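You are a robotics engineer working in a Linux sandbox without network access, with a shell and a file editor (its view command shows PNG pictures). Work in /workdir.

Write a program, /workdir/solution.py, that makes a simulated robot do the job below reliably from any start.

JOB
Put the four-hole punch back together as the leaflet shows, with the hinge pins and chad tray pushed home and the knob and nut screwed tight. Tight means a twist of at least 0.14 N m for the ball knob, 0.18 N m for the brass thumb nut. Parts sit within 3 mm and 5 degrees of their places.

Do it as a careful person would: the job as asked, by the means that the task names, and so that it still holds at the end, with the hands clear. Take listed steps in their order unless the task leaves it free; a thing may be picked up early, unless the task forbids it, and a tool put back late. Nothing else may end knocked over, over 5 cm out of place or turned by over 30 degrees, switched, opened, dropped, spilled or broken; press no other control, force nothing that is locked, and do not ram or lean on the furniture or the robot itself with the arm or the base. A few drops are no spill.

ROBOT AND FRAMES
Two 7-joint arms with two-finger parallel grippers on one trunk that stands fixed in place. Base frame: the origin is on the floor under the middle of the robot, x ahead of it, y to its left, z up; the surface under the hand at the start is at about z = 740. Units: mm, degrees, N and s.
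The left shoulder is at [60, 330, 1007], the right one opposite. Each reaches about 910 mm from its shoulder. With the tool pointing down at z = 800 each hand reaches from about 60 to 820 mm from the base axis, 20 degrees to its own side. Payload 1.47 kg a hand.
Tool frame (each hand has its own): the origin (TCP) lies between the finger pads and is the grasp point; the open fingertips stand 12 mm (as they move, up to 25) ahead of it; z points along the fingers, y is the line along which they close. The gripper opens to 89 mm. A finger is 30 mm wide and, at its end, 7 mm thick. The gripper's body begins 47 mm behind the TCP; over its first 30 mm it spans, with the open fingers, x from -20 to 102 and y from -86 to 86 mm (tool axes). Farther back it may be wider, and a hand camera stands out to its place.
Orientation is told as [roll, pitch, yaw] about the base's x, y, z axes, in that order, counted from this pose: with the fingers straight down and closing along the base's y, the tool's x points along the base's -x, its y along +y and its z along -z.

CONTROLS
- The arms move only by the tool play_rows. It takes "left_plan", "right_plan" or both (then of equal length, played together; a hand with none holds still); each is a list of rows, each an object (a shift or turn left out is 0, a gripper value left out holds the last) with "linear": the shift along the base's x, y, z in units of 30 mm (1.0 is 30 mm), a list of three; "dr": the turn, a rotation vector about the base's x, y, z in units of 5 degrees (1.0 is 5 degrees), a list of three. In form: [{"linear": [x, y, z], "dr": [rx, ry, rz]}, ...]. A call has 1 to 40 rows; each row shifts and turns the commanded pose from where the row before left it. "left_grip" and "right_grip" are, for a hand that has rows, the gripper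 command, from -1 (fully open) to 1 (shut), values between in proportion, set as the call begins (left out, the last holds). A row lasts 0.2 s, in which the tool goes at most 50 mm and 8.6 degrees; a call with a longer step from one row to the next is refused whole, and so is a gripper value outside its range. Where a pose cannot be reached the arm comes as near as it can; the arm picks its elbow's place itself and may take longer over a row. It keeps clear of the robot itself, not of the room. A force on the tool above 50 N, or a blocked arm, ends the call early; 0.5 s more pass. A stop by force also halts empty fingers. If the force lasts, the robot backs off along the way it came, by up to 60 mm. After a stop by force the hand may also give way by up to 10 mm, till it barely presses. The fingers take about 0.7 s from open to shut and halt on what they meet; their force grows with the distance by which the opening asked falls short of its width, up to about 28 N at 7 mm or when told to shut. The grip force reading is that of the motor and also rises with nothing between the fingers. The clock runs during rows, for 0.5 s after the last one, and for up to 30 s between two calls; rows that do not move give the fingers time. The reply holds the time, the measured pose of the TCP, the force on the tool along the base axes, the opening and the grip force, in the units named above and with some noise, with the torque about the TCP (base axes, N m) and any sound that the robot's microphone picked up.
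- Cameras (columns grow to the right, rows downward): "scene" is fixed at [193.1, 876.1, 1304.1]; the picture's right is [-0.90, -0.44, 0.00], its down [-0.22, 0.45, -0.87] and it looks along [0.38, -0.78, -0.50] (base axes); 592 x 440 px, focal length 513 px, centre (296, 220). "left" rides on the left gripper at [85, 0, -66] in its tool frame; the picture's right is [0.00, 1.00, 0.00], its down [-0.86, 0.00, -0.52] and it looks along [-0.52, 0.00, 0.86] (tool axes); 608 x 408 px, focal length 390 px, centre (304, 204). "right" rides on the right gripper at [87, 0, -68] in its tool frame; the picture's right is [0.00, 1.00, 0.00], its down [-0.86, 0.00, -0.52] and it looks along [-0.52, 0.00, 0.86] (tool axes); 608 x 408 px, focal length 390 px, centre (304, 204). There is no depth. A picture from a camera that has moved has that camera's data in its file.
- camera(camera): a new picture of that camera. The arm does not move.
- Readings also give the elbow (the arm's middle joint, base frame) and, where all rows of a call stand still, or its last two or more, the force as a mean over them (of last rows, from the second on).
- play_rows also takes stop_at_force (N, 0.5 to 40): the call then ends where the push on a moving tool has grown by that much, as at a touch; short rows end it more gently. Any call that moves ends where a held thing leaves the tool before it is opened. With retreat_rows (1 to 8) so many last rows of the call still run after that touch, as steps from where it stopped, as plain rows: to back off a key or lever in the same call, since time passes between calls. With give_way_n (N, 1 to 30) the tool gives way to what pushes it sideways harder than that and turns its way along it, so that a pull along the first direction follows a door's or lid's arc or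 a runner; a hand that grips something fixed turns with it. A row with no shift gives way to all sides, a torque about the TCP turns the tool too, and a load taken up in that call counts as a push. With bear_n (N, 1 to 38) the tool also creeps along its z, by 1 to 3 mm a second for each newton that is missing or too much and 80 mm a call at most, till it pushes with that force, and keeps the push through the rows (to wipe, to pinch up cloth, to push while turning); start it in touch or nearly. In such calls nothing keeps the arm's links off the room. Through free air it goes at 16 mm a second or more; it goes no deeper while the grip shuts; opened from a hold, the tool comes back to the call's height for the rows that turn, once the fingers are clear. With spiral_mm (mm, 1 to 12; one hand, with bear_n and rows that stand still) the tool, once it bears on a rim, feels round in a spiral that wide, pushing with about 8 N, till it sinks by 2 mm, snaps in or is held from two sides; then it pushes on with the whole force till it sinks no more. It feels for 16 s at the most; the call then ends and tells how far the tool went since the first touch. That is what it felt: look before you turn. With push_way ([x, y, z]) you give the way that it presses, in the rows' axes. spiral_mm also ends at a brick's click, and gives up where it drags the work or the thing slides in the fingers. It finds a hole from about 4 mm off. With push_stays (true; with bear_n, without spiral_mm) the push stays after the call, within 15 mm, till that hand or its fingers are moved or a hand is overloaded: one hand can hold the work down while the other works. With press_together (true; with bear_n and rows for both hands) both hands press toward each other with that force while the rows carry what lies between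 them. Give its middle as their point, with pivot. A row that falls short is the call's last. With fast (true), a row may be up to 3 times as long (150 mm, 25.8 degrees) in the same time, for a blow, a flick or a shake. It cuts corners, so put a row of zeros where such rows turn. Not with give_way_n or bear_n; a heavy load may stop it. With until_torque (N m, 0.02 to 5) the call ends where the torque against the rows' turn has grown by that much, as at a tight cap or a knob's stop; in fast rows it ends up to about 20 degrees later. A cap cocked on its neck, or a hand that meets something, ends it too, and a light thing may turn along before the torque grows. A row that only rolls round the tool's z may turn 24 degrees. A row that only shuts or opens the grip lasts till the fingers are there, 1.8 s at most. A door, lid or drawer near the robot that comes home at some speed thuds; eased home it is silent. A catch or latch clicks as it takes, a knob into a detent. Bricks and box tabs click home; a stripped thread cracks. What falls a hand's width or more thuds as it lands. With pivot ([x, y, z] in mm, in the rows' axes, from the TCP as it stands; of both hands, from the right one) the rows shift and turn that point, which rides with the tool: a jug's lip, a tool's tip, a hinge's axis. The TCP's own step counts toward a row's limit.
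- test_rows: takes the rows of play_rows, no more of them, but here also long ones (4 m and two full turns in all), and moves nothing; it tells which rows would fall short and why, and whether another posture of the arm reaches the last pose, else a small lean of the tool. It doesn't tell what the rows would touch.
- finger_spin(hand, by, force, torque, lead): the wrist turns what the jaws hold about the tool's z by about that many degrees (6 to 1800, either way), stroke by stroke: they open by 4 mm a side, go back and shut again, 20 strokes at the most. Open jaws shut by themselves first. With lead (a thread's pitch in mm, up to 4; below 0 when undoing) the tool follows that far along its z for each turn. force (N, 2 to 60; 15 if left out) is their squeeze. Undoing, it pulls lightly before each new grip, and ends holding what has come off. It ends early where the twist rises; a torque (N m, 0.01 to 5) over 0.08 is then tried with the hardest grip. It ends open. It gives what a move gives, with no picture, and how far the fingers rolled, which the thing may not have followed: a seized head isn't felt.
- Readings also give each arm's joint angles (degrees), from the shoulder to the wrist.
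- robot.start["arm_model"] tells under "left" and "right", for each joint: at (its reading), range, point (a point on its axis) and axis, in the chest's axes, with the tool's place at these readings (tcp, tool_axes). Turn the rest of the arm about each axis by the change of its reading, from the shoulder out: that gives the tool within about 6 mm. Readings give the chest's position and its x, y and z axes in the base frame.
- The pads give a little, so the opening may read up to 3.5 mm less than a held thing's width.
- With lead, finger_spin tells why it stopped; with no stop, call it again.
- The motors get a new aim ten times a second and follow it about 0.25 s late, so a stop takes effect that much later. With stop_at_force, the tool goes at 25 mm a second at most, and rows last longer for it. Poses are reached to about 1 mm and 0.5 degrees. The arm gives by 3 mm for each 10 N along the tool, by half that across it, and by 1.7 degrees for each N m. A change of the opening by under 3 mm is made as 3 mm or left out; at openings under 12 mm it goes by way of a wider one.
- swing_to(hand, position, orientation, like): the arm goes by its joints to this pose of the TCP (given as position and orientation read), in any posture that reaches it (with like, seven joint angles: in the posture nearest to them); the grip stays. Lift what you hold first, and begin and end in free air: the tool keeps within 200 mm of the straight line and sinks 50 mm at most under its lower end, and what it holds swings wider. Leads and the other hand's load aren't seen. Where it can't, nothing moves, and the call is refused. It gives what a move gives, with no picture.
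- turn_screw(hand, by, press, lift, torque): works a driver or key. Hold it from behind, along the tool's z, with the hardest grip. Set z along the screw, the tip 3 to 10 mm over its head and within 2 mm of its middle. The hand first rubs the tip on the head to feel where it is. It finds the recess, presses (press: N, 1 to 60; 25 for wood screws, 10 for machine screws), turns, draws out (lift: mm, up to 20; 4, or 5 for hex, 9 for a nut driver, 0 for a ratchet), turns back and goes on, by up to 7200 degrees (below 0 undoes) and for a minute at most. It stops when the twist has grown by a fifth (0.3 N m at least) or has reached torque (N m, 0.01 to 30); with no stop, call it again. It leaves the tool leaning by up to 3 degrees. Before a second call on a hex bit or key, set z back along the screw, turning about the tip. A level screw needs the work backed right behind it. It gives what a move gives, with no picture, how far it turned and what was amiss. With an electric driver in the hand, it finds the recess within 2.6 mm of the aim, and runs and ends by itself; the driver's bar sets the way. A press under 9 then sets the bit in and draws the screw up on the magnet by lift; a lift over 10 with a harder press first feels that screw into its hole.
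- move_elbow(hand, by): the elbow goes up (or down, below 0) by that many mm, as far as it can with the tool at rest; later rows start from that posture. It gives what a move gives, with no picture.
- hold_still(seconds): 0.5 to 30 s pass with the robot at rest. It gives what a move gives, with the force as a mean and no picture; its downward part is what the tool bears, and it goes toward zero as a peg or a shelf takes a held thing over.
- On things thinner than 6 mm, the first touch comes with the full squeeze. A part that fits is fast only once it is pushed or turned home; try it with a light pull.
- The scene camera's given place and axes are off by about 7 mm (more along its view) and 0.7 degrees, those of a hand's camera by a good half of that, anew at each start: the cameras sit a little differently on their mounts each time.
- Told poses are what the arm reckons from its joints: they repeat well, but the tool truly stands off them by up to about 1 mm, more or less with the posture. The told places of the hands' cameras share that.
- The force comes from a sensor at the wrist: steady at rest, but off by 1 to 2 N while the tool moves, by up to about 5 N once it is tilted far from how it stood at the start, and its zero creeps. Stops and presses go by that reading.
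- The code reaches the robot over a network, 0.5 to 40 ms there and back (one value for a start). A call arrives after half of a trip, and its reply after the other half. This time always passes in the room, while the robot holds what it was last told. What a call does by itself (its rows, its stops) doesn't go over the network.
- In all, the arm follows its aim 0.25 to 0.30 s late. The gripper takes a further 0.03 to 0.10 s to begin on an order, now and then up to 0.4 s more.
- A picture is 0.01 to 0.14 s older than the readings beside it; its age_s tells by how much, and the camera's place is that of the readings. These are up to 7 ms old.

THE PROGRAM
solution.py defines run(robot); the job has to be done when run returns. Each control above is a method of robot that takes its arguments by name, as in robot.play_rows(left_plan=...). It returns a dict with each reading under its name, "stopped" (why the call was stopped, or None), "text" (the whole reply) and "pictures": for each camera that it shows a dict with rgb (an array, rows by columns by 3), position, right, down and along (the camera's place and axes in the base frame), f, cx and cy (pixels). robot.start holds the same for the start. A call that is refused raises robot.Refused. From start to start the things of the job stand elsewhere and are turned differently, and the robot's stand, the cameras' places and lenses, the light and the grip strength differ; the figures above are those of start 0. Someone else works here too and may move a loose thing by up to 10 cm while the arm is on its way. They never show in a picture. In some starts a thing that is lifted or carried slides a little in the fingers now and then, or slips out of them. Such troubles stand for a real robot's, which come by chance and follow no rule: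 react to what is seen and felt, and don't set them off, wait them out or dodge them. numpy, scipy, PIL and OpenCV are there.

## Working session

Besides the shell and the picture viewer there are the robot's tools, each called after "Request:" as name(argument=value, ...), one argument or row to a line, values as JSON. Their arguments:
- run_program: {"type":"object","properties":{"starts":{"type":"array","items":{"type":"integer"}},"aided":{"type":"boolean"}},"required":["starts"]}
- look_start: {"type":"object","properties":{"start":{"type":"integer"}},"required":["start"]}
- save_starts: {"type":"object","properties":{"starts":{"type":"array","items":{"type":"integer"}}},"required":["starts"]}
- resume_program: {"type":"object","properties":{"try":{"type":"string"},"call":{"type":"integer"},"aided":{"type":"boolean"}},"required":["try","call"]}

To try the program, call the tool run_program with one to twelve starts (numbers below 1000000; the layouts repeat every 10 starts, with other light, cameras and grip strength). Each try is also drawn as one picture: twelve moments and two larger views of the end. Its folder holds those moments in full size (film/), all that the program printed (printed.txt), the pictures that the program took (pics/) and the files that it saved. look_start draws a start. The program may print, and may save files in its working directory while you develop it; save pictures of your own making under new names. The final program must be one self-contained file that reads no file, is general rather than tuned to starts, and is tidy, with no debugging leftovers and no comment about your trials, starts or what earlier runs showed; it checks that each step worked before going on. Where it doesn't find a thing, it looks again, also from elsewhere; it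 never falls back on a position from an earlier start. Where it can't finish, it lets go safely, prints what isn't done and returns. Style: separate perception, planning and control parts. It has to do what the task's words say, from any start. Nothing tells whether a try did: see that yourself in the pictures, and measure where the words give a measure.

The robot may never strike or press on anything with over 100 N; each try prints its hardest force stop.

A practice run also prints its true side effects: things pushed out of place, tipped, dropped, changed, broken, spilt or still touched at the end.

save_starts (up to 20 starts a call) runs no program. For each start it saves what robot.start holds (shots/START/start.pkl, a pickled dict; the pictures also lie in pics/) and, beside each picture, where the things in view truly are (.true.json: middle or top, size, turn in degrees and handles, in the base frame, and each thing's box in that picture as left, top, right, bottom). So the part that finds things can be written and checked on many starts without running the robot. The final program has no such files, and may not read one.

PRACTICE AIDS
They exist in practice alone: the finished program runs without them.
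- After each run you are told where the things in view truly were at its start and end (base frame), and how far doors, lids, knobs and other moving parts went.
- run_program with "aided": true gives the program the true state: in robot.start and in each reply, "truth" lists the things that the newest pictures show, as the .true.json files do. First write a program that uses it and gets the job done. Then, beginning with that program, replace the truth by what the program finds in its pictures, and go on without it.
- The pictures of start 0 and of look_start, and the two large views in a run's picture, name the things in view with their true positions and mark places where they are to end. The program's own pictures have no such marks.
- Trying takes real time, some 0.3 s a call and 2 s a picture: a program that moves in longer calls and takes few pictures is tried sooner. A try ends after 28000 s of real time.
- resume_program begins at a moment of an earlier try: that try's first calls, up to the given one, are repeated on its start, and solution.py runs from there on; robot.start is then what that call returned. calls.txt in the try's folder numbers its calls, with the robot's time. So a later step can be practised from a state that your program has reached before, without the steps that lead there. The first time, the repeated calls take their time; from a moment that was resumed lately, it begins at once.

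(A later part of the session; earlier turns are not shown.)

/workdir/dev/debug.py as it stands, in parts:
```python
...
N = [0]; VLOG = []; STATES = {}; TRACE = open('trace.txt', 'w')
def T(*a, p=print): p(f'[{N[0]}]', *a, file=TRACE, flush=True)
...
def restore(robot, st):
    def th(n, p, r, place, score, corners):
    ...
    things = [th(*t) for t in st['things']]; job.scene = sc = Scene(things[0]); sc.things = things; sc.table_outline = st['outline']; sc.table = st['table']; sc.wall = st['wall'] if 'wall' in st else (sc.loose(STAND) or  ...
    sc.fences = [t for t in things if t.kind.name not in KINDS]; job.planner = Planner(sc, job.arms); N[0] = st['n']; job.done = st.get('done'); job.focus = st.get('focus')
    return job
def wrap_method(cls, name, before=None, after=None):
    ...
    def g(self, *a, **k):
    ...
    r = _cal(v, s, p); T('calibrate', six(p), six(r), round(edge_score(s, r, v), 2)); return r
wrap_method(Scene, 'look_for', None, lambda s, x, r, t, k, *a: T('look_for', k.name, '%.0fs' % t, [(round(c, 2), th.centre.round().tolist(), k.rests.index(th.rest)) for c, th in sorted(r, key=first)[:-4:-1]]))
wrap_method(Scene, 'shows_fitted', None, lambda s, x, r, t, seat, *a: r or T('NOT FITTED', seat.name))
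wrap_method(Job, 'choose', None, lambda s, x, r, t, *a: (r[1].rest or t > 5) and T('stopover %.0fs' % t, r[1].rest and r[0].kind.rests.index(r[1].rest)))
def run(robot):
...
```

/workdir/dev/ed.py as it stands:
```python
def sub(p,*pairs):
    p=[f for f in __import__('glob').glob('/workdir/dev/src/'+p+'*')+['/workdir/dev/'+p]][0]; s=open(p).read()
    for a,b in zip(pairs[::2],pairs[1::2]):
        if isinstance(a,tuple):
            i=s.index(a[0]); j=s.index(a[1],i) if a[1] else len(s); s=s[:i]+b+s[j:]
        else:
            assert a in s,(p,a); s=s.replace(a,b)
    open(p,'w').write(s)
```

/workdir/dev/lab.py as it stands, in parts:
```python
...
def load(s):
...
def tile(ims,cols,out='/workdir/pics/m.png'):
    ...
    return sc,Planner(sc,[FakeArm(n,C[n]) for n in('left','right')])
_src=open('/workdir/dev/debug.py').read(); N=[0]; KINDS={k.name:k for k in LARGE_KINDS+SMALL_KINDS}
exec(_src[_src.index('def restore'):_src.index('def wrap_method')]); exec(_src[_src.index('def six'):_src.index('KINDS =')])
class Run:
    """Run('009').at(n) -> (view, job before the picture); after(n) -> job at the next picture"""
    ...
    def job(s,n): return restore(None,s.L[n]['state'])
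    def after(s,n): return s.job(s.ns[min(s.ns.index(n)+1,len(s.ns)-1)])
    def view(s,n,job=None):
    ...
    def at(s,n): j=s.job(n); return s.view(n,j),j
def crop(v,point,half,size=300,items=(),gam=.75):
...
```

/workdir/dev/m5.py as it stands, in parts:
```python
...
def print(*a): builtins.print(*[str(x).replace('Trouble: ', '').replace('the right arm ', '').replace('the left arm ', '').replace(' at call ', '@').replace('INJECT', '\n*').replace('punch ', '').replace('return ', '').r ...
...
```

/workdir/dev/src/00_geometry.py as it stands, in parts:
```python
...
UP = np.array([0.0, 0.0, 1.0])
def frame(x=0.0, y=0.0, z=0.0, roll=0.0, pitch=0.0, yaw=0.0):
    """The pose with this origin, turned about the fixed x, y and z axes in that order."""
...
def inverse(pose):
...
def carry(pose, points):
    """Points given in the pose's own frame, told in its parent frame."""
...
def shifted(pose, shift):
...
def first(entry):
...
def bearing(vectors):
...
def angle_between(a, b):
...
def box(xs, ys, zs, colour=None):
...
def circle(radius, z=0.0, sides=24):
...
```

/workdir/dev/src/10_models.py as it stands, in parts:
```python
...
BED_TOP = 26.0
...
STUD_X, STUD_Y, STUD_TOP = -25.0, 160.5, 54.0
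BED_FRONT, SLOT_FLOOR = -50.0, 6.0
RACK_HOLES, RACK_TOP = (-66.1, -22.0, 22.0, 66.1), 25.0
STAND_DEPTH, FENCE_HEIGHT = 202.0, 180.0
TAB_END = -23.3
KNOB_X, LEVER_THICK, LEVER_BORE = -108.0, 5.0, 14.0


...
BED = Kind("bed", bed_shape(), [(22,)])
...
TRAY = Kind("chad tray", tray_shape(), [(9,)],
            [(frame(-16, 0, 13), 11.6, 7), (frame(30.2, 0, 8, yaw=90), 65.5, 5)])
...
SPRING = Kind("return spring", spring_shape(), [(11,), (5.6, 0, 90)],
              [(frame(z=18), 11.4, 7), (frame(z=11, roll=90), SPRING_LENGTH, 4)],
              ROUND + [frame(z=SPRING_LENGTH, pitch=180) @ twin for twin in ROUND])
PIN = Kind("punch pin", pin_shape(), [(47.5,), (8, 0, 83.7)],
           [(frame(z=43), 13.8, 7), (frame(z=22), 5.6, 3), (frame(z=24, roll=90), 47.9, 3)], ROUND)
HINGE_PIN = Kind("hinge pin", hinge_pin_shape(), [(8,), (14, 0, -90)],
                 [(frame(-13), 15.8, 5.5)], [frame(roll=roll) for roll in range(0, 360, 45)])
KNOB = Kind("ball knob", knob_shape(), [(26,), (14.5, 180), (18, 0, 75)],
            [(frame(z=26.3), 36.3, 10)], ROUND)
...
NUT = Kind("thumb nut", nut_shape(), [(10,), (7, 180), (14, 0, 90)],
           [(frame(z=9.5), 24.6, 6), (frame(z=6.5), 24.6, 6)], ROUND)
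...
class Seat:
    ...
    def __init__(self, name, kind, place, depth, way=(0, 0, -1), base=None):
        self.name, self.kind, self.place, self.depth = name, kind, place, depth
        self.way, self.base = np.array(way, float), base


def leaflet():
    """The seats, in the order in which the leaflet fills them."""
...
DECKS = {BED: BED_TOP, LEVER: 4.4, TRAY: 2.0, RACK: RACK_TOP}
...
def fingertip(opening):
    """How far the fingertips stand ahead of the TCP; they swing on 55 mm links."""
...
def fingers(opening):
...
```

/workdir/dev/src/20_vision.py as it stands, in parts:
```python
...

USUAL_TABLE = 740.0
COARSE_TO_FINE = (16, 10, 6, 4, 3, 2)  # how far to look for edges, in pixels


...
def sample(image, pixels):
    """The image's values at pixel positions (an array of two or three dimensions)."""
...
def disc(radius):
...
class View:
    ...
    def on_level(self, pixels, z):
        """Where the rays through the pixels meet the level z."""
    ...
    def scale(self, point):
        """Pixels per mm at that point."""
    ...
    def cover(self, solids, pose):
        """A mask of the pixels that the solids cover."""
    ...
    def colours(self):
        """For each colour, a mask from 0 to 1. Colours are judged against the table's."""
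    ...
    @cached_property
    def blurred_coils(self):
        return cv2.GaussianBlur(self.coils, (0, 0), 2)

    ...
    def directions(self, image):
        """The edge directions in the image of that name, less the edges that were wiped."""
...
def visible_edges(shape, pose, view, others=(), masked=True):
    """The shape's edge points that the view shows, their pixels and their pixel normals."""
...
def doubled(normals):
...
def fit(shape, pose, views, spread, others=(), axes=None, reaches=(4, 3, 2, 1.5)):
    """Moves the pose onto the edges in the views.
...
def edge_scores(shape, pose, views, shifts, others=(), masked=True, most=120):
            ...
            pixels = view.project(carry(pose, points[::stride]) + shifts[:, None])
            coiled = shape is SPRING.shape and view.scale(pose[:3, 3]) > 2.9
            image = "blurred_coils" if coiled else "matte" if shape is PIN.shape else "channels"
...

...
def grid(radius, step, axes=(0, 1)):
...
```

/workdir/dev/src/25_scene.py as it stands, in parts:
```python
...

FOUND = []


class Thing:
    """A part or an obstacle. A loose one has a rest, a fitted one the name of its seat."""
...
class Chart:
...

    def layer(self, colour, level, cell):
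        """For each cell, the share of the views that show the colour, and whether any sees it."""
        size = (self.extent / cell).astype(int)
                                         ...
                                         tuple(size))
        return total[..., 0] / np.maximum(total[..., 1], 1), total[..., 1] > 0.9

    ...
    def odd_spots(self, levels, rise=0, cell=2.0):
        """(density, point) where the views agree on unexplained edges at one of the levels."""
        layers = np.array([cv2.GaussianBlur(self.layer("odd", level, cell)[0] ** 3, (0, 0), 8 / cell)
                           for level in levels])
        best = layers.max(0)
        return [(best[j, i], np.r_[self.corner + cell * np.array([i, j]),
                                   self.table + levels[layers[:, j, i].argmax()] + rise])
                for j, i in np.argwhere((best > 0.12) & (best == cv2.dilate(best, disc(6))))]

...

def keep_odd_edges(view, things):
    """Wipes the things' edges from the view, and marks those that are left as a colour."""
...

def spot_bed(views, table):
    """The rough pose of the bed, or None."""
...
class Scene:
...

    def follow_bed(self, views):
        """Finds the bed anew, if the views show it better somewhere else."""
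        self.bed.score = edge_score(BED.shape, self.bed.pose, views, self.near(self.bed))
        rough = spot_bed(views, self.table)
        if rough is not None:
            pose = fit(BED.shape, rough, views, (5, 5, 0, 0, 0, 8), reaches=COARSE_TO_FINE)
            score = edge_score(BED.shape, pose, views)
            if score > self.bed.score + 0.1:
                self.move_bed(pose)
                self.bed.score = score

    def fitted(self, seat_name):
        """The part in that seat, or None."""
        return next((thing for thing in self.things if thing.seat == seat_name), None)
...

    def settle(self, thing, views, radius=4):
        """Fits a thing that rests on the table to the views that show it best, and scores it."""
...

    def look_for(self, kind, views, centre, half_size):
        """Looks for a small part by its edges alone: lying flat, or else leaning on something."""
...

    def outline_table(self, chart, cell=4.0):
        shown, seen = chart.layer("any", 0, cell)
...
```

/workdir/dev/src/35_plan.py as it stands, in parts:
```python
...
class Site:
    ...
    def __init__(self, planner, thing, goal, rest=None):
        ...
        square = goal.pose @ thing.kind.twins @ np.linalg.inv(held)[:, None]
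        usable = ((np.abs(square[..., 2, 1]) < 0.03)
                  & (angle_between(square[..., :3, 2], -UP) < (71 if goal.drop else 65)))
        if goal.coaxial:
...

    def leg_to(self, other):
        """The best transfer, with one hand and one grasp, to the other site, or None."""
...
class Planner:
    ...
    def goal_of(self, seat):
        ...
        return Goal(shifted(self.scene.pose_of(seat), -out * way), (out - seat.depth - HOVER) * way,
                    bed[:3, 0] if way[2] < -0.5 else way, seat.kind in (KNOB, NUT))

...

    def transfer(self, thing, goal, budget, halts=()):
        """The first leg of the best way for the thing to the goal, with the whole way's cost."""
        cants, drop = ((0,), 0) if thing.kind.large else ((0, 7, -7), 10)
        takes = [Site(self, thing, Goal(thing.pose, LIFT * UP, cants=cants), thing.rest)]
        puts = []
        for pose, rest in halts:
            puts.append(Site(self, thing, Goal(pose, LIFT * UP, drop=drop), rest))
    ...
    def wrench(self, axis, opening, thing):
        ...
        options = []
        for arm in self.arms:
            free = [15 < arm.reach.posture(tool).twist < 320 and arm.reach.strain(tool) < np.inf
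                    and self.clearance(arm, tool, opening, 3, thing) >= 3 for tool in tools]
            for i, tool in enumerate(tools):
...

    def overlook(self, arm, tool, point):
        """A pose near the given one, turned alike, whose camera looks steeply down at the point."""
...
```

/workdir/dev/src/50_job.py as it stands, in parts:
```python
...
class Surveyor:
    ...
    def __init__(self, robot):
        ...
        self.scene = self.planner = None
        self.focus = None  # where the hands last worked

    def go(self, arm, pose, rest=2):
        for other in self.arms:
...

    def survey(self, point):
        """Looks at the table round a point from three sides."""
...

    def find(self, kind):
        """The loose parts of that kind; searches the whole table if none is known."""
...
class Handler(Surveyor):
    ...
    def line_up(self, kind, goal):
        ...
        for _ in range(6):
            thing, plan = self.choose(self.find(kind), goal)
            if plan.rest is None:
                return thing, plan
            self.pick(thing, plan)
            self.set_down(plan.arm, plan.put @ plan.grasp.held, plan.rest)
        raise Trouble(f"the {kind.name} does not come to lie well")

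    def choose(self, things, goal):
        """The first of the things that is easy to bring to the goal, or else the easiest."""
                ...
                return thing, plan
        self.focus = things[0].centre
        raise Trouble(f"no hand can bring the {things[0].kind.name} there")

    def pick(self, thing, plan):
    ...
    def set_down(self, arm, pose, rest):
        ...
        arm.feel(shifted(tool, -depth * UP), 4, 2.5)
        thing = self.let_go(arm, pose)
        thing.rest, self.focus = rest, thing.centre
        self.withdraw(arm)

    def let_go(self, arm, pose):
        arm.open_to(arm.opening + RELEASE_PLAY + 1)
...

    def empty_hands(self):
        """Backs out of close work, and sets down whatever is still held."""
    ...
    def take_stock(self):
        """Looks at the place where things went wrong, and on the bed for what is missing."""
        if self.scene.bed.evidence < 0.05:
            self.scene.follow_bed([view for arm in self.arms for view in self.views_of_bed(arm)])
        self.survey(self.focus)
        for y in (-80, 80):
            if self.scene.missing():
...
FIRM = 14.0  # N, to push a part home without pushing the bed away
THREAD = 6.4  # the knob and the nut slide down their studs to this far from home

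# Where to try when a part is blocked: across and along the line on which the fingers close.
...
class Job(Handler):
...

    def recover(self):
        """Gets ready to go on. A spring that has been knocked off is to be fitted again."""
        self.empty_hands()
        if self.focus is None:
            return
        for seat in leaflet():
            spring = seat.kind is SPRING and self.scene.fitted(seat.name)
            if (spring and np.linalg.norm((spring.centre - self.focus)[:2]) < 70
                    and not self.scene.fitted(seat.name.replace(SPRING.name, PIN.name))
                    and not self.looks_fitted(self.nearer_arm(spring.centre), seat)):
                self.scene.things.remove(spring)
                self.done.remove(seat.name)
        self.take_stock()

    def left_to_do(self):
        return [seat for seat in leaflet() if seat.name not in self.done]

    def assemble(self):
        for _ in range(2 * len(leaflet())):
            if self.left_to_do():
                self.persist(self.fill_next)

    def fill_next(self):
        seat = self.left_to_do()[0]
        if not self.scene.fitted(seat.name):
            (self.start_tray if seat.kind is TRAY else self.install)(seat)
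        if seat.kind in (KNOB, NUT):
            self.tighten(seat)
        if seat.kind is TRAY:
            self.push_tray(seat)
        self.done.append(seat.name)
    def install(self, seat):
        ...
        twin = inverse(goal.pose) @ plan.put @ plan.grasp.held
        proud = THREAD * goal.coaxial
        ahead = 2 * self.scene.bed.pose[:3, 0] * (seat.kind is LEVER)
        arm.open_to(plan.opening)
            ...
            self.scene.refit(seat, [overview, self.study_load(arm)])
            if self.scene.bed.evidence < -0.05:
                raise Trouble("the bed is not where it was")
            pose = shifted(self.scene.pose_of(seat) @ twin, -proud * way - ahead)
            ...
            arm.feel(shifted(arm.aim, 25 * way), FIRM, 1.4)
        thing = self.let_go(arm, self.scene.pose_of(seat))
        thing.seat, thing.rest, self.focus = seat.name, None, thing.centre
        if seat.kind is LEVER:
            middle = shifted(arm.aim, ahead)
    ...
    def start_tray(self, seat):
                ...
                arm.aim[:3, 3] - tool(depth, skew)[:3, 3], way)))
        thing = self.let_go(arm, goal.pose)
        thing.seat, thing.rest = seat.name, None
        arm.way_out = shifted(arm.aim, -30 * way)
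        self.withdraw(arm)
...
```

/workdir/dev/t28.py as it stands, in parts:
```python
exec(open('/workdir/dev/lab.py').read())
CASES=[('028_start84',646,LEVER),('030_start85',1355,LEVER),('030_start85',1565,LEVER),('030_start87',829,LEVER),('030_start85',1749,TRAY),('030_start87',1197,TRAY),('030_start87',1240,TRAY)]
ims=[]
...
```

View /workdir/pics/m.png

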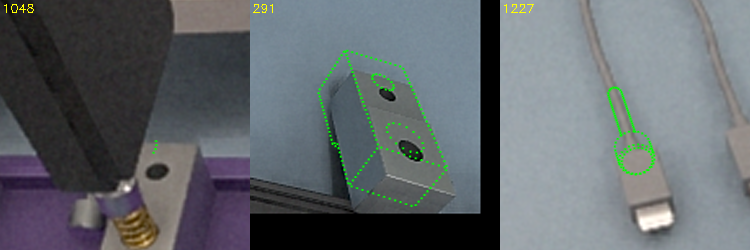

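```bash
cd /workdir/dev; cat > t30.py <<'EOF'
exec(open('/workdir/dev/lab.py').read())
import re
ims=[]
for a in sys.argv[1:]:
    r,n,tp=a.split(':'); n=int(n); tp=np.array(eval(tp))
    R=Run(r)
    ends=[int(m[1]) for m in re.finditer(r'^\[(\d+)\] update',open(R.dir+'/trace.txt').read(),re.M)]
    for e in [k for k in ends if k>=n][:3]:
        ns=[k for k in R.ns if k<=e][-3:]; j=R.job(ns[0]); V=[R.view(k,j) for k in ns]; sc=j.scene; t0=time.time()
        sc.things=[t for t in sc.things if t.pose[0,3]<4000]
        point=np.mean([v.on_level(v.middle[None],sc.table)[0] for v in V],0); sc.follow_bed(V)
        sc.update(V,point,220)
        chart=Chart(V,sc.table,point,220)
        for thing in sc.things:
            if thing.kind not in DECKS and not thing.seat: chart.explain(thing)
        for v in V: keep_odd_edges(v,sc.things)
        sp=[s for s in sorted(chart.odd_spots(range(10,65,6)),key=first)[::-1] if sc.in_the_open(s[1][None],6)]
        print(r,e,len(sp),' '.join(('*' if np.linalg.norm((p-tp)[:2])<25 else '')+'%.2f(%d,%d,%d)'%(d,*p) for d,p in sp[:6]))
    v=V[0]; ims.append(crop(v,tp,150,330)); v.rgb=np.uint8(v.rgb*.6+100*(v.colours['odd']*chart.unexplained[0])[..., None]*[1,0,0]); ims[-1]=crop(v,tp,150,330)
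tile(ims,3)
EOF
python t30.py 030_start85:1030:554,202,778 030_start85:1565:477,290,767 028_start82:120:425,-111,772
```

```text
030_start85 1042 17 0.37(475,35,769) *0.34(535,201,781) 0.28(475,107,769) 0.27(477,265,769) 0.23(275,127,751) 0.23(609,-8,751)
030_start85 1051 15 0.38(477,199,769) 0.36(585,199,781) 0.36(479,273,769) 0.35(603,237,751) 0.34(605,169,751) 0.33(477,159,769)
030_start85 1060 15 0.47(612,-3,751) 0.42(604,20,757) 0.39(474,30,769) *0.38(538,202,775) 0.37(474,-3,769) 0.36(476,86,769)
030_start85 1575 17 0.54(270,262,805) 0.54(478,112,769) 0.48(486,182,769) 0.48(486,258,763) 0.46(602,140,751) 0.32(638,274,751)
030_start85 1584 13 0.38(491,200,769) 0.33(489,164,769) 0.32(493,252,769) 0.29(603,206,751) 0.27(477,12,769) 0.26(411,180,775)
030_start85 1593 15 0.41(550,203,775) 0.38(478,27,769) 0.38(610,23,751) 0.37(608,41,751) 0.35(484,93,769) 0.35(482,75,769)
028_start82 130 16 0.76(804,-56,777) 0.58(366,-176,777) 0.55(366,-228,777) 0.45(778,-288,759) 0.44(802,-282,765) 0.42(804,-178,813)
028_start82 219 20 0.69(455,-322,813) 0.58(555,-304,789) 0.52(255,-142,765) 0.50(255,-104,771) 0.47(255,-68,777) 0.44(491,115,777)
028_start82 231 15 *0.50(446,-110,771) 0.47(434,-142,759) *0.45(422,-98,759) 0.44(480,213,777) 0.42(474,265,777) 0.40(500,31,777)
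```

View /workdir/pics/m.png

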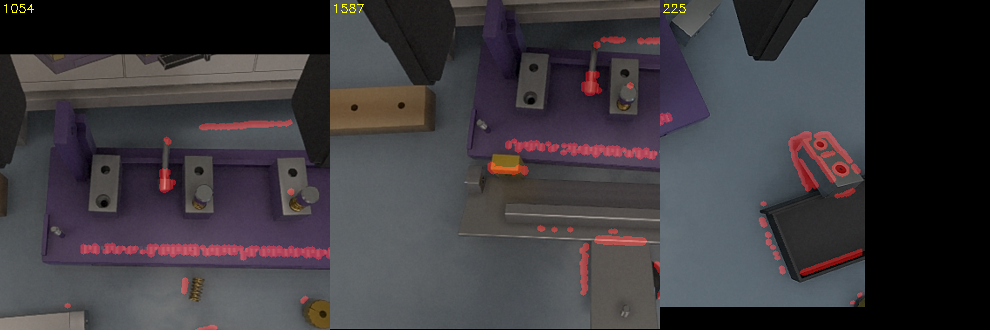

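```bash
cd /workdir/dev; cat > /tmp/e.py <<'EOF'
from ed import sub
sub('10','''BED_FRONT, SLOT_FLOOR = -50.0, 6.0
''','''BED_FRONT, SLOT_FLOOR = -50.0, 6.0
RULER = box((-48, -40), (-156, 156), (BED_TOP - 0.1, BED_TOP))
''')
sub('25',
('def keep_odd_edges','def spot_bed'),
'''def mark_oddities(view, things, colour):
    """Wipes the things' edges from the view, and marks where other edges and the colour show."""
    tinted = view.colours[colour].copy()
    for thing in things:
        _, pixels, normals = visible_edges(thing.shape, thing.pose, view)
        along = normals[:, ::-1] * [1, -1] * 2 * view.scale(thing.centre)
        strokes = np.stack([pixels - along, pixels + along], 1).round().astype(np.int32)
        cv2.polylines(view.wiped, list(strokes), False, 1, 3)
        if thing.kind is BED:
            view.wiped |= view.cover([RULER], thing.pose)
        if thing.shape.colour in (colour, "any") or {thing.shape.colour, colour} <= DRAB:
            tinted *= 1 - cv2.dilate(view.cover(thing.shape.solids, thing.pose), disc(3))
    view.edge_maps.clear()
    edges = np.uint8(np.linalg.norm(view.directions("channels"), axis=2) > 0.7) & view.clear
    edges &= 1 - cv2.dilate(view.wiped, disc(3))
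    view.colours["odd"] = (cv2.dilate(edges, disc(3)) + tinted * (1 - view.wiped)) / 2


''','(best > 0.12)','(best > 0.02)')
sub('20','''USUAL_TABLE = 740.0
''','''USUAL_TABLE = 740.0
DRAB = {"grey", "steel", "dark"}  # colours that are easily taken for one another
''')
EOF
PYTHONPATH=. python /tmp/e.py; sed -i 's/r,n,tp=a.split/r,n,tp,col=a.split/; s/keep_odd_edges(v,sc.things)/mark_oddities(v,sc.things,col)/' t30.py; python t30.py 030_start85:1030:554,202,778:steel 030_start85:1565:477,290,767:yellow 028_start82:120:425,-111,772:grey
```

```text
030_start85 1042 24 *0.28(535,201,781) 0.18(275,127,751) 0.13(611,-10,751) 0.10(303,113,781) 0.10(335,67,751) 0.08(613,27,751)
030_start85 1051 17 0.15(579,201,781) 0.15(605,171,751) 0.11(571,175,805) 0.11(603,237,751) 0.11(573,223,805) *0.08(533,199,781)
030_start85 1060 18 *0.31(538,202,775) 0.19(608,-3,757) 0.16(274,128,751) 0.16(584,6,805) 0.14(608,40,751) 0.13(586,44,775)
030_start85 1575 17 *0.23(484,272,775) 0.15(402,76,775) 0.07(270,262,805) 0.06(488,184,769) 0.06(602,140,751) 0.05(486,114,769)
030_start85 1584 9 *0.09(469,268,799) 0.05(401,66,757) 0.04(603,206,751) 0.03(411,180,775) 0.03(291,-119,751) 0.03(495,216,763)
030_start85 1593 13 *0.17(474,287,751) 0.05(550,203,775) 0.05(610,23,751) 0.05(608,41,751) 0.04(402,73,763) 0.04(584,0,805)
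028_start82 130 11 0.50(804,-52,777) 0.31(804,-152,813) 0.30(764,-294,759) 0.29(804,-286,765) 0.20(804,-226,813) 0.07(366,-176,777)
028_start82 219 12 0.76(455,-322,813) *0.42(421,-114,783) 0.27(255,-118,771) 0.25(255,-82,777) 0.20(639,-274,813) 0.15(395,-322,789)
028_start82 231 15 *0.48(422,-132,759) *0.44(442,-114,771) 0.04(602,275,759) 0.04(590,295,777) 0.03(474,269,777) 0.03(502,29,777)
```

View /workdir/pics/m.png

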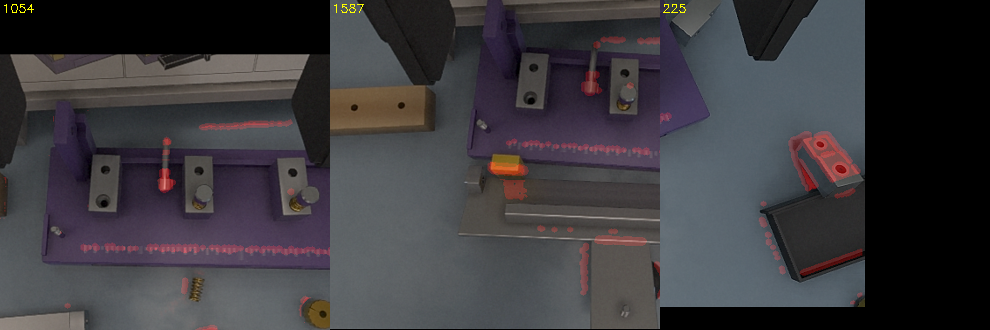

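```bash
cd /workdir/dev; cat > /tmp/t.py <<'EOF'
exec(open('/workdir/dev/lab.py').read())
import re
# spring scores by image, and scores of empty seats
o=[]
for r in ('030_start85','030_start87','026_start73','027_start75'):
    R=Run(r); tr=open(R.dir+'/trace.txt').read()
    for m in list(re.finditer(r'^\[(\d+)\] confirms return spring',tr,re.M))[:13]:
        n=int(m[1]); v=R.view(n); j=R.after(n); th=min([t for t in j.scene.things+[a.load for a in j.arms if a.load] if t.kind is SPRING],key=lambda t:np.linalg.norm(t.centre-R.job(n).focus))
        if np.linalg.norm(th.centre-R.job(n).focus)>8: continue
        p,px,nr=visible_edges(th.shape,th.pose,v)
        o.append((th.kind.rests.index(th.rest),round(v.scale(th.centre),1),*[round(float((sample(v.directions(i),px)*doubled(nr)).sum()/(len(px)+8)),2) for i in ('channels','blurred_coils')]))
print(*['%d s%.1f %.2f/%.2f;'%x for x in sorted(o)])
for r in ('030_start85','030_start87'):
    R=Run(r); tr=open(R.dir+'/trace.txt').read(); o=[]
    for m in re.finditer(r'^\[(\d+)\] pick ',tr,re.M):
        n=int(m[1])
        if n in R.L and 'update' not in tr[m.start()-900:m.start()].split('\n[%d]'%n,1)[-1][:20]:
            v,j=R.at(n); s=j.left_to_do()[0]
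            if s.kind is TRAY: continue
            t=Thing(s.kind,j.scene.pose_of(s)); t.seat=s.name; j.scene.things.append(t)
            if t.shown(v)>.9: o.append('%s:%.0f/%.2f%s'%(s.name.split()[1][:3],*j.scene.shortfall(s,[v]),'!'*bool(j.scene.shows_fitted(s,v,0))))
    print(*o)
EOF
python /tmp/t.py
```

```text
0 s2.3 0.45/0.69; 0 s2.4 0.60/0.70; 0 s2.4 0.60/0.72; 0 s2.7 0.52/0.52; 0 s2.7 0.52/0.61; 0 s2.7 0.54/0.62; 0 s2.7 0.59/0.64; 0 s2.7 0.60/0.56; 0 s2.7 0.64/0.71; 0 s2.7 0.65/0.72; 0 s2.7 0.65/0.74; 0 s2.7 0.67/0.73; 0 s2.7 0.70/0.74; 0 s2.9 0.51/0.60; 1 s1.5 0.67/0.67; 1 s1.5 0.67/0.68; 1 s2.4 0.21/0.47; 1 s2.4 0.24/0.61; 1 s2.4 0.25/0.61; 1 s2.5 0.24/0.61; 1 s2.5 0.25/0.61; 1 s2.5 0.25/0.61; 1 s2.5 0.27/0.61; 1 s2.8 0.43/0.55;
hea:20/0.04 hea:20/0.07 hea:-0/0.10 hea:1/0.60! hea:0/0.66! hea:-1/0.04 spr:-1/0.13 spr:-1/0.23 spr:-1/0.02 spr:-1/0.05 spr:-1/0.05 spr:-1/0.60! spr:2/0.56! pin:-1/0.25 pin:-1/0.27 pin:-1/0.25 pin:-1/0.25 pin:-1/0.26 pin:-1/0.24 pin:4/0.45! pin:1/0.56! pin:1/0.34! pin:1/0.53! pin:0/0.52! pin:2/0.52! sto:4/0.20
hea:-1/0.04 hea:10/0.05 hea:4/0.02 hea:3/0.02 hea:10/0.05 hea:-0/0.12 hea:0/0.72! hea:-1/0.04 spr:-1/0.10 spr:-1/0.10 spr:-1/0.14 spr:-1/0.05 spr:-1/0.18 spr:8/0.01 spr:0/0.57! spr:-1/0.24 pin:-1/0.18 pin:14/0.07 pin:22/0.22 pin:-1/0.15 pin:0/0.50! pin:-1/0.13 pin:0/0.42! pin:18/0.22
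```

```bash
cd /workdir/dev; cat > /tmp/e.py <<'EOF'
from ed import sub
sub('10','RULER = box((-48, -40)','RULER = box((-50, -37)',
'''[(frame(-13), 15.8, 5.5)], [frame(roll=roll) for roll in range(0, 360, 45)])''',
'''[(frame(-13), 15.8, 5.5), (frame(2, yaw=90), 44, 4)],
                 [frame(roll=roll) for roll in range(0, 360, 45)])''')
sub('20','view.scale(pose[:3, 3]) > 2.9','view.scale(pose[:3, 3]) > 1.8')
sub('25',
'''FOUND = []


''','',
'''    def layer(self, colour, level, cell):
''','''    def layer(self, colour, level, cell, quorum=1):
''','np.maximum(total[..., 1], 1), total','np.maximum(total[..., 1], quorum), total',
'''        layers = np.array([cv2.GaussianBlur(self.layer("odd", level, cell)[0] ** 3, (0, 0), 8 / cell)
                           for level in levels])
''','''        layers = [self.layer("odd", level, cell, quorum=2)[0] ** 3 for level in levels]
        layers = np.array([cv2.GaussianBlur(layer, (0, 0), 8 / cell) for layer in layers])
''',
('    def follow_bed(','    def fitted('),
'''    def follow_bed(self, views):
        """Finds the bed anew, if the views show it better somewhere else."""
        self.bed.score = edge_score(BED.shape, self.bed.pose, views, self.near(self.bed))
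        doubted = self.bed.evidence < 0.05 and max(map(self.bed.shown, views), default=0) > 0.5
        rough = spot_bed(views, self.table) if doubted else None
        if rough is not None:
            pose = fit(BED.shape, rough, views, (5, 5, 0, 0, 0, 8), reaches=COARSE_TO_FINE)
            score = edge_score(BED.shape, pose, views)
            if score > max(self.bed.score + 0.1, 0.35):
                self.move_bed(pose)
                self.bed.score = score

''',
('    def look_for(self','    def outline_table'),
'''    def odd_chart(self, kind, views, centre, half_size):
        """A chart of what known things don't account for, and might be a part of that kind."""
        chart = Chart(views, self.table, centre, half_size)
        for thing in self.things:
            if thing.kind not in DECKS and not thing.seat:
                chart.explain(thing)
        for view in views:
            mark_oddities(view, self.things, kind.shape.colour)
        return chart

    def leads(self, spots, least):
        """The points of those odd spots that lie over the table, the likeliest first."""
        return [point for density, point in sorted(spots, key=first, reverse=True)
                if density > least and self.in_the_open(point[None], 6)]

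    def look_for_lying(self, kind, chart):
        """Looks for a small part by its edges, flat on the table or on a deck."""
        spots, guesses = chart.odd_spots([8], -8), []
        for deck in self.things:
            if deck.kind in DECKS:
                level = deck.pose[2, 3] + DECKS[deck.kind] - self.table
                spots += [(density, point) for density, point in chart.odd_spots([level + 8], -8)
                          if deck.shape.gap(carry(inverse(deck.pose), [point]), 6) < 6]
        for point, rest in itertools.product(self.leads(spots, 0.02)[:10], kind.rests):
            poses = [frame(*point, yaw=yaw) @ rest.pose
                     for yaw in range(0, 1 if rest.round else 360, 12)]
            others = self.near(Thing(kind, poses[0]), 30)
            pose = search(kind.shape, poses, chart.views, grid(18, 1.1), others)[1]
            guesses.append(Thing(kind, pose, rest))
            self.settle(guesses[-1], chart.views)
        return self.admit_best(guesses, chart)

    def look_for_leaning(self, kind, chart, point):
        """Looks for a small part by its edges, turned any way, close to a point."""
        shifts, guesses = grid(16, 2.4, (0, 1, 2)), []
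        poses = [frame(*point, *angles) @ frame(*-kind.shape.corners.mean(0))
                 for angles in Rotation.random(700, 0).as_euler("xyz", degrees=True)]
        rough = [search(kind.shape, [pose], chart.views, shifts, ()) for pose in poses]
        for _, pose in sorted(rough, key=first)[-25:]:
            guesses.append(Thing(kind, pose))
            self.fit_freely(guesses[-1], chart.views, (5, 5, 4, 3, 2, 1.5))
            guesses[-1].take_nearest_rest()
        return self.admit_best(guesses, chart)

    def admit_best(self, guesses, chart):
        """Takes in the clearest guess that is in sight and touches something; tells if it did."""
        for thing in sorted(guesses, key=lambda thing: -thing.score):
            height = carry(thing.pose, thing.shape.corners)[:, 2].min() - self.table
            gap = min([height] + [thing.gap_to(other, 5) for other in self.near(thing)])
            if thing.evidence > 0.08 and -3 < gap < 4 and chart.covers(thing):
                self.things.append(thing)
                return True
        return False

''','(best > 0.02) & ','(best > 0.01) & ')
sub('35',
'''        usable = ((np.abs(square[..., 2, 1]) < 0.03)
''','''        slope = np.linalg.norm((goal.pose @ inverse(rest.pose))[:2, 2]) if rest else 0
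        usable = ((np.abs(square[..., 2, 1]) < 0.03 + slope)
''',
'''    def leg_to(self, other):''','''    def least_cost(self):
        """The cost of the best clear stance."""
        leg = self.leg_to(self)
        return leg.cost / 2 if leg else np.inf

    def leg_to(self, other):''',
'''        cants, drop = ((0,), 0) if thing.kind.large else ((0, 7, -7), 10)
        takes = [Site(self, thing, Goal(thing.pose, LIFT * UP, cants=cants), thing.rest)]
        puts = []
''','''        takes, puts, drop = [self.site_of(thing)], [], 0 if thing.kind.large else 10
''',
'''    def transfer(self''','''    def site_of(self, thing, shift=0):
        """The site at which a loose thing is taken, where it lies or after a shift."""
        cants = (0,) if thing.kind.large else (0, 7, -7)
        goal = Goal(shifted(thing.pose, shift), LIFT * UP, cants=cants)
        return Site(self, thing, goal, thing.rest)

    def transfer(self''',
'''    def overlook(self''','''    def escapes(self, thing):
        """The free shifts that would make a thing easier to take, the best first."""
        def gap(shift):
            there = Thing(thing.kind, shifted(thing.pose, shift + 1.5 * UP))
            return min([0] + [there.gap_to(other, 0) for other in self.scene.near(thing)])

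        now, options = self.site_of(thing).least_cost(), []
        for shift in np.vstack([circle(25, sides=12), circle(50, sides=16)]):
            if all(gap(share * shift) > gap(0) - 1.5 for share in (0.2, 0.4, 0.7, 1)):
                cost = self.site_of(thing, shift).least_cost()
                if cost < now - 0.5:
                    options.append((cost + shift @ self.scene.bed.pose[:3, 0] / 12, shift))
        return [shift for _, shift in sorted(options, key=first)]

    def drag(self, thing):
        """The arm, the pose of its shut fingers on top of the thing, and the shift; or None."""
        corners = carry(thing.pose, thing.shape.corners)
        top, options = corners[corners[:, 2] > corners[:, 2].max() - 1.5].mean(0), []
        for arm, yaw, (tilt, aside) in itertools.product(self.arms, range(0, 360, 15), (
                (0, 0), (0, 11), (0, -11), (15, -16), (-15, 16), (35, -16), (-35, 16))):
            tool = tool_pose(top, yaw, tilt) @ frame(-aside, 0, -fingertip(0))
            cost = arm.reach.strain(tool) + arm.reluctance(tool) + (abs(tilt) + abs(aside)) / 10
            if cost < np.inf and self.headroom(tool, 0) > 2:
                options.append((cost + crowding(self.clearance(arm, tool, 0, 9, thing)), arm, tool))
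        for shift, (cost, arm, tool) in itertools.product(self.escapes(thing),
                                                          sorted(options, key=first)):
            way = [shifted(tool, step) for step in (LIFT * UP, 30 * UP, shift / 2, shift,
                                                    shift + 30 * UP)]
            if cost < AWKWARD and all(arm.reach.passable(pose)
                                      and self.clearance(arm, pose, 0, 2, thing) >= 2
                                      for pose in way):
                return arm, tool, shift
        return None

    def overlook(self''')
sub('50',
'''        self.focus = None  # where the hands last worked
''','''        self.focus = None  # where the hands last worked
        self.inspected = []  # the odd spots that were looked into in the present step
''',
('    def survey(self, point):','    def find('),
'''    def views_of(self, point, span):
        """Views of a point from three sides."""
        arm = self.nearer_arm(point)
        ahead = bearing(point - arm.reach.shoulder)
        return [view for turn, pitch in ((10, 20), (40, 0), (110, 5)) for view in self.look_at(
            point, span, pitch=pitch, yaw=ahead + arm.reach.side * turn, arms=[arm])]

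    def survey(self, point):
        """Looks at the table round a point, and there for the parts that are missing."""
        point = np.array([point[0], point[1], self.scene.table])
        views = self.views_of(point, 340)
        if not views:
            return
        self.scene.follow_bed(views)
        self.scene.update(views, point, 220)
        for kind in self.scene.missing():
            chart = self.scene.odd_chart(kind, views, point, 220)
            if not self.scene.look_for_lying(kind, chart):
                self.inspect(kind, self.scene.leads(chart.odd_spots(range(10, 65, 6)), 0.07)[:2])

    def inspect(self, kind, leads):
        """Takes a closer look at the leads, till a part of that kind is found."""
        for point in leads:
            if all(np.linalg.norm((point - other)[:2]) > 15 for other in self.inspected):
                self.inspected.append(point)
                chart = self.scene.odd_chart(kind, self.views_of(point, 250), point, 60)
                for point in self.scene.leads(chart.odd_spots(range(6, 80, 4)), 0.05)[:1]:
                    if self.scene.look_for_leaning(kind, chart, point):
                        return

''',
'''            thing, plan = self.choose(self.find(kind), goal)
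            if plan.rest is None:
                return thing, plan
            self.pick(thing, plan)
            self.set_down(plan.arm, plan.put @ plan.grasp.held, plan.rest)
''','''            thing, plan = self.choose(self.find(kind), goal)
            if plan is None:
                self.drag(thing)
            elif plan.rest:
                self.set_down(self.pick(thing, plan), plan.put @ plan.grasp.held, plan.rest)
            else:
                return thing, plan
''',
'''        self.focus = things[0].centre
        raise Trouble(f"no hand can bring the {things[0].kind.name} there")
''','''        return things[0], None

    def drag(self, thing):
        """Slides a part out of a tight place, under the tips of shut fingers."""
        self.focus, plan = thing.centre, self.planner.drag(thing)
        if plan is None:
            self.scene.things.remove(thing)
            raise Trouble(f"no hand can bring the {thing.kind.name} there")
        arm, tool, shift = plan
        arm.open_to(0)
        self.approach(arm, shifted(tool, 30 * UP))
        arm.feel(shifted(tool, -8 * UP), 3, 1.4)
        arm.setbacks.append(tool)
        goal = shifted(arm.aim, shift - 2.5 * UP)
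        arm.play(arm.rows([shifted(arm.aim, -2.5 * UP), goal], 3), stop_at_force=FIRM)
        arm.aim, arm.way_out = arm.pose, shifted(arm.pose, 30 * UP)
        self.withdraw(arm)
        self.survey(thing.centre)
''',
'''        if self.scene.bed.evidence < 0.05:
            self.scene.follow_bed([view for arm in self.arms for view in self.views_of_bed(arm)])
        self.survey(self.focus)
''','''        self.survey(self.focus)
''',
'''            if self.scene.bed.evidence < -0.05:
''','''            self.focus = goal.pose[:3, 3]
            if self.scene.bed.evidence < -0.05:
''',
'''        thing.rest, self.focus = rest, thing.centre
''','''        thing.rest = rest
''',
'''        for arm in self.arms:
            arm.setbacks.clear()
''','''        self.inspected.clear()
        for arm in self.arms:
            arm.setbacks.clear()
''',
('    def recover(self):','    def left_to_do'),
'''    def recover(self):
        """Gets ready to go on after trouble."""
        self.empty_hands()
        if self.focus is not None:
            self.check_springs()
            self.check_next_seat()
            self.take_stock()

    def near_focus(self, seat):
        return np.linalg.norm(self.scene.pose_of(seat)[:2, 3] - self.focus[:2]) < 70

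    def check_springs(self):
        """A spring that has been knocked off is to be fitted again."""
        for seat in leaflet():
            if (seat.kind is SPRING and seat.name in self.done and self.near_focus(seat)
                    and not self.scene.fitted(seat.name.replace(SPRING.name, PIN.name))
                    and not self.looks_fitted(self.nearer_arm(self.focus), seat)):
                self.scene.things.remove(self.scene.fitted(seat.name))
                self.done.remove(seat.name)

    def check_next_seat(self):
        """A part that was lost right over its seat may have fallen into it."""
        seat = self.left_to_do()[0]
        if (seat.kind in self.scene.missing() and self.near_focus(seat)
                and not self.scene.fitted(seat.name)):
            self.scene.put_in(Thing(seat.kind, None), seat)
            if not self.looks_fitted(self.nearer_arm(self.focus), seat, seat.thread):
                self.scene.things.remove(self.scene.fitted(seat.name))

''',
'''            self.check_springs()
            self.check_next_seat()
''','''            self.check_next_seat()
            self.check_springs()
''',
'''        proud = THREAD * goal.coaxial
''','''        proud = seat.thread
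''',
'''THREAD = 6.4  # the knob and the nut slide down their studs to this far from home
''','',
'''        if seat.kind in (KNOB, NUT):
''','''        if seat.thread:
''',
('    def let_go(','    def empty_hands'),
'''    def let_go(self, arm):
        arm.open_to(arm.opening + RELEASE_PLAY + 1)
        thing, arm.load = arm.load, None
        return thing

''',
'''        thing = self.let_go(arm, pose)
        thing.rest = rest
''','''        thing = self.let_go(arm)
        thing.pose, thing.rest = pose, rest
        self.scene.things.append(thing)
''',
'''        thing = self.let_go(arm, self.scene.pose_of(seat))
        thing.seat, thing.rest, self.focus = seat.name, None, thing.centre
''','''        self.scene.put_in(self.let_go(arm), seat)
''',
'''        thing = self.let_go(arm, goal.pose)
        thing.seat, thing.rest = seat.name, None
''','''        self.scene.put_in(self.let_go(arm), seat, TRAY_LEFT_OUT)
''')
sub('25','''    def settle(self''','''    def put_in(self, thing, seat, left_out=0):
        thing.pose = shifted(self.pose_of(seat), -left_out * self.bed.pose[:3, :3] @ seat.way)
        thing.seat, thing.rest = seat.name, None
        self.things.append(thing)

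    def settle(self''')
sub('10','''        self.way, self.base = np.array(way, float), base
''','''        self.way, self.base = np.array(way, float), base
        self.thread = THREAD if kind in (KNOB, NUT) else 0.0
''','''TAB_END = -23.3
''','''TAB_END = -23.3
THREAD = 6.4  # the knob and the nut slide down their studs to this far from home
''')
sub('35','seat.kind in (KNOB, NUT))','seat.thread > 0)')
sub('debug.py',("wrap_method(Scene, 'look_for'","wrap_method(Scene, 'shows_fitted'"),
'''wrap_method(Scene, 'admit_best', None, lambda s, x, r, t, g, c: g and T('look_for', g[0].kind.name, r, [(round(th.evidence, 2), th.centre.round().tolist(), th.kind.rests.index(th.rest), round(angle_between(th.spot[:3, 2], UP))) for th in sorted(g, key=lambda th: -th.score)[:2]]))
wrap_method(Planner, 'drag', None, lambda s, x, r, t, th: (T('drag %.0fs' % t, th.centre, r and (r[0].name, tool_angles(r[1]), r[2])), r and print(f'DRAG@{N[0]}')))
''',"(r[1].rest or t > 5)","r[1] and (r[1].rest or t > 5)","job.focus = st.get('focus')","job.focus = st.get('focus'); job.inspected = []")
EOF
PYTHONPATH=. python /tmp/e.py; cat > t31.py <<'EOF'
exec(open('/workdir/dev/lab.py').read())
Arm.pose=property(lambda a:a.aim); Arm.opening=89; Arm.last_joint=-100
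S=pickle.load(open(glob.glob(f'/workdir/runs/{sys.argv[1]}*')[0]+'/states.pkl','rb'))
j=restore(None,S[sys.argv[2]]); P=j.planner
seat=j.left_to_do()[0]; goal=P.goal_of(seat); t=time.time()
th,p=j.choose(j.scene.loose(seat.kind),goal); print(th.centre,p and (p.cost,p.grasp.width,tool_angles(p.pick)),round(time.time()-t))
r=P.drag(th); print(r and (r[0].name,tool_angles(r[1]),r[2]),round(time.time()-t))
print(carry(tool_pose((0,0,0),0,15),[[16,0,0],[-16,0,0]]))
EOF
python t31.py 028_start83 "recover 270"; python t31.py 028_start82 "recover 272"
```

```text
[556.18 285.79 747.92] (np.float64(17.32423345041528), 22.0, array([ 0.  , -0.  , -0.04])) 57
('left', array([  0.,   0., -90.]), array([-41.57, -27.78,   0.  ])) 75
[[-15.45   0.     4.14]
 [ 15.45   0.    -4.14]]
[598.95 -44.15 761.1 ] None 8
('left', array([ 0.,  0., 60.]), array([-41.57, -27.78,   0.  ])) 15
[[-15.45   0.     4.14]
 [ 15.45   0.    -4.14]]
```

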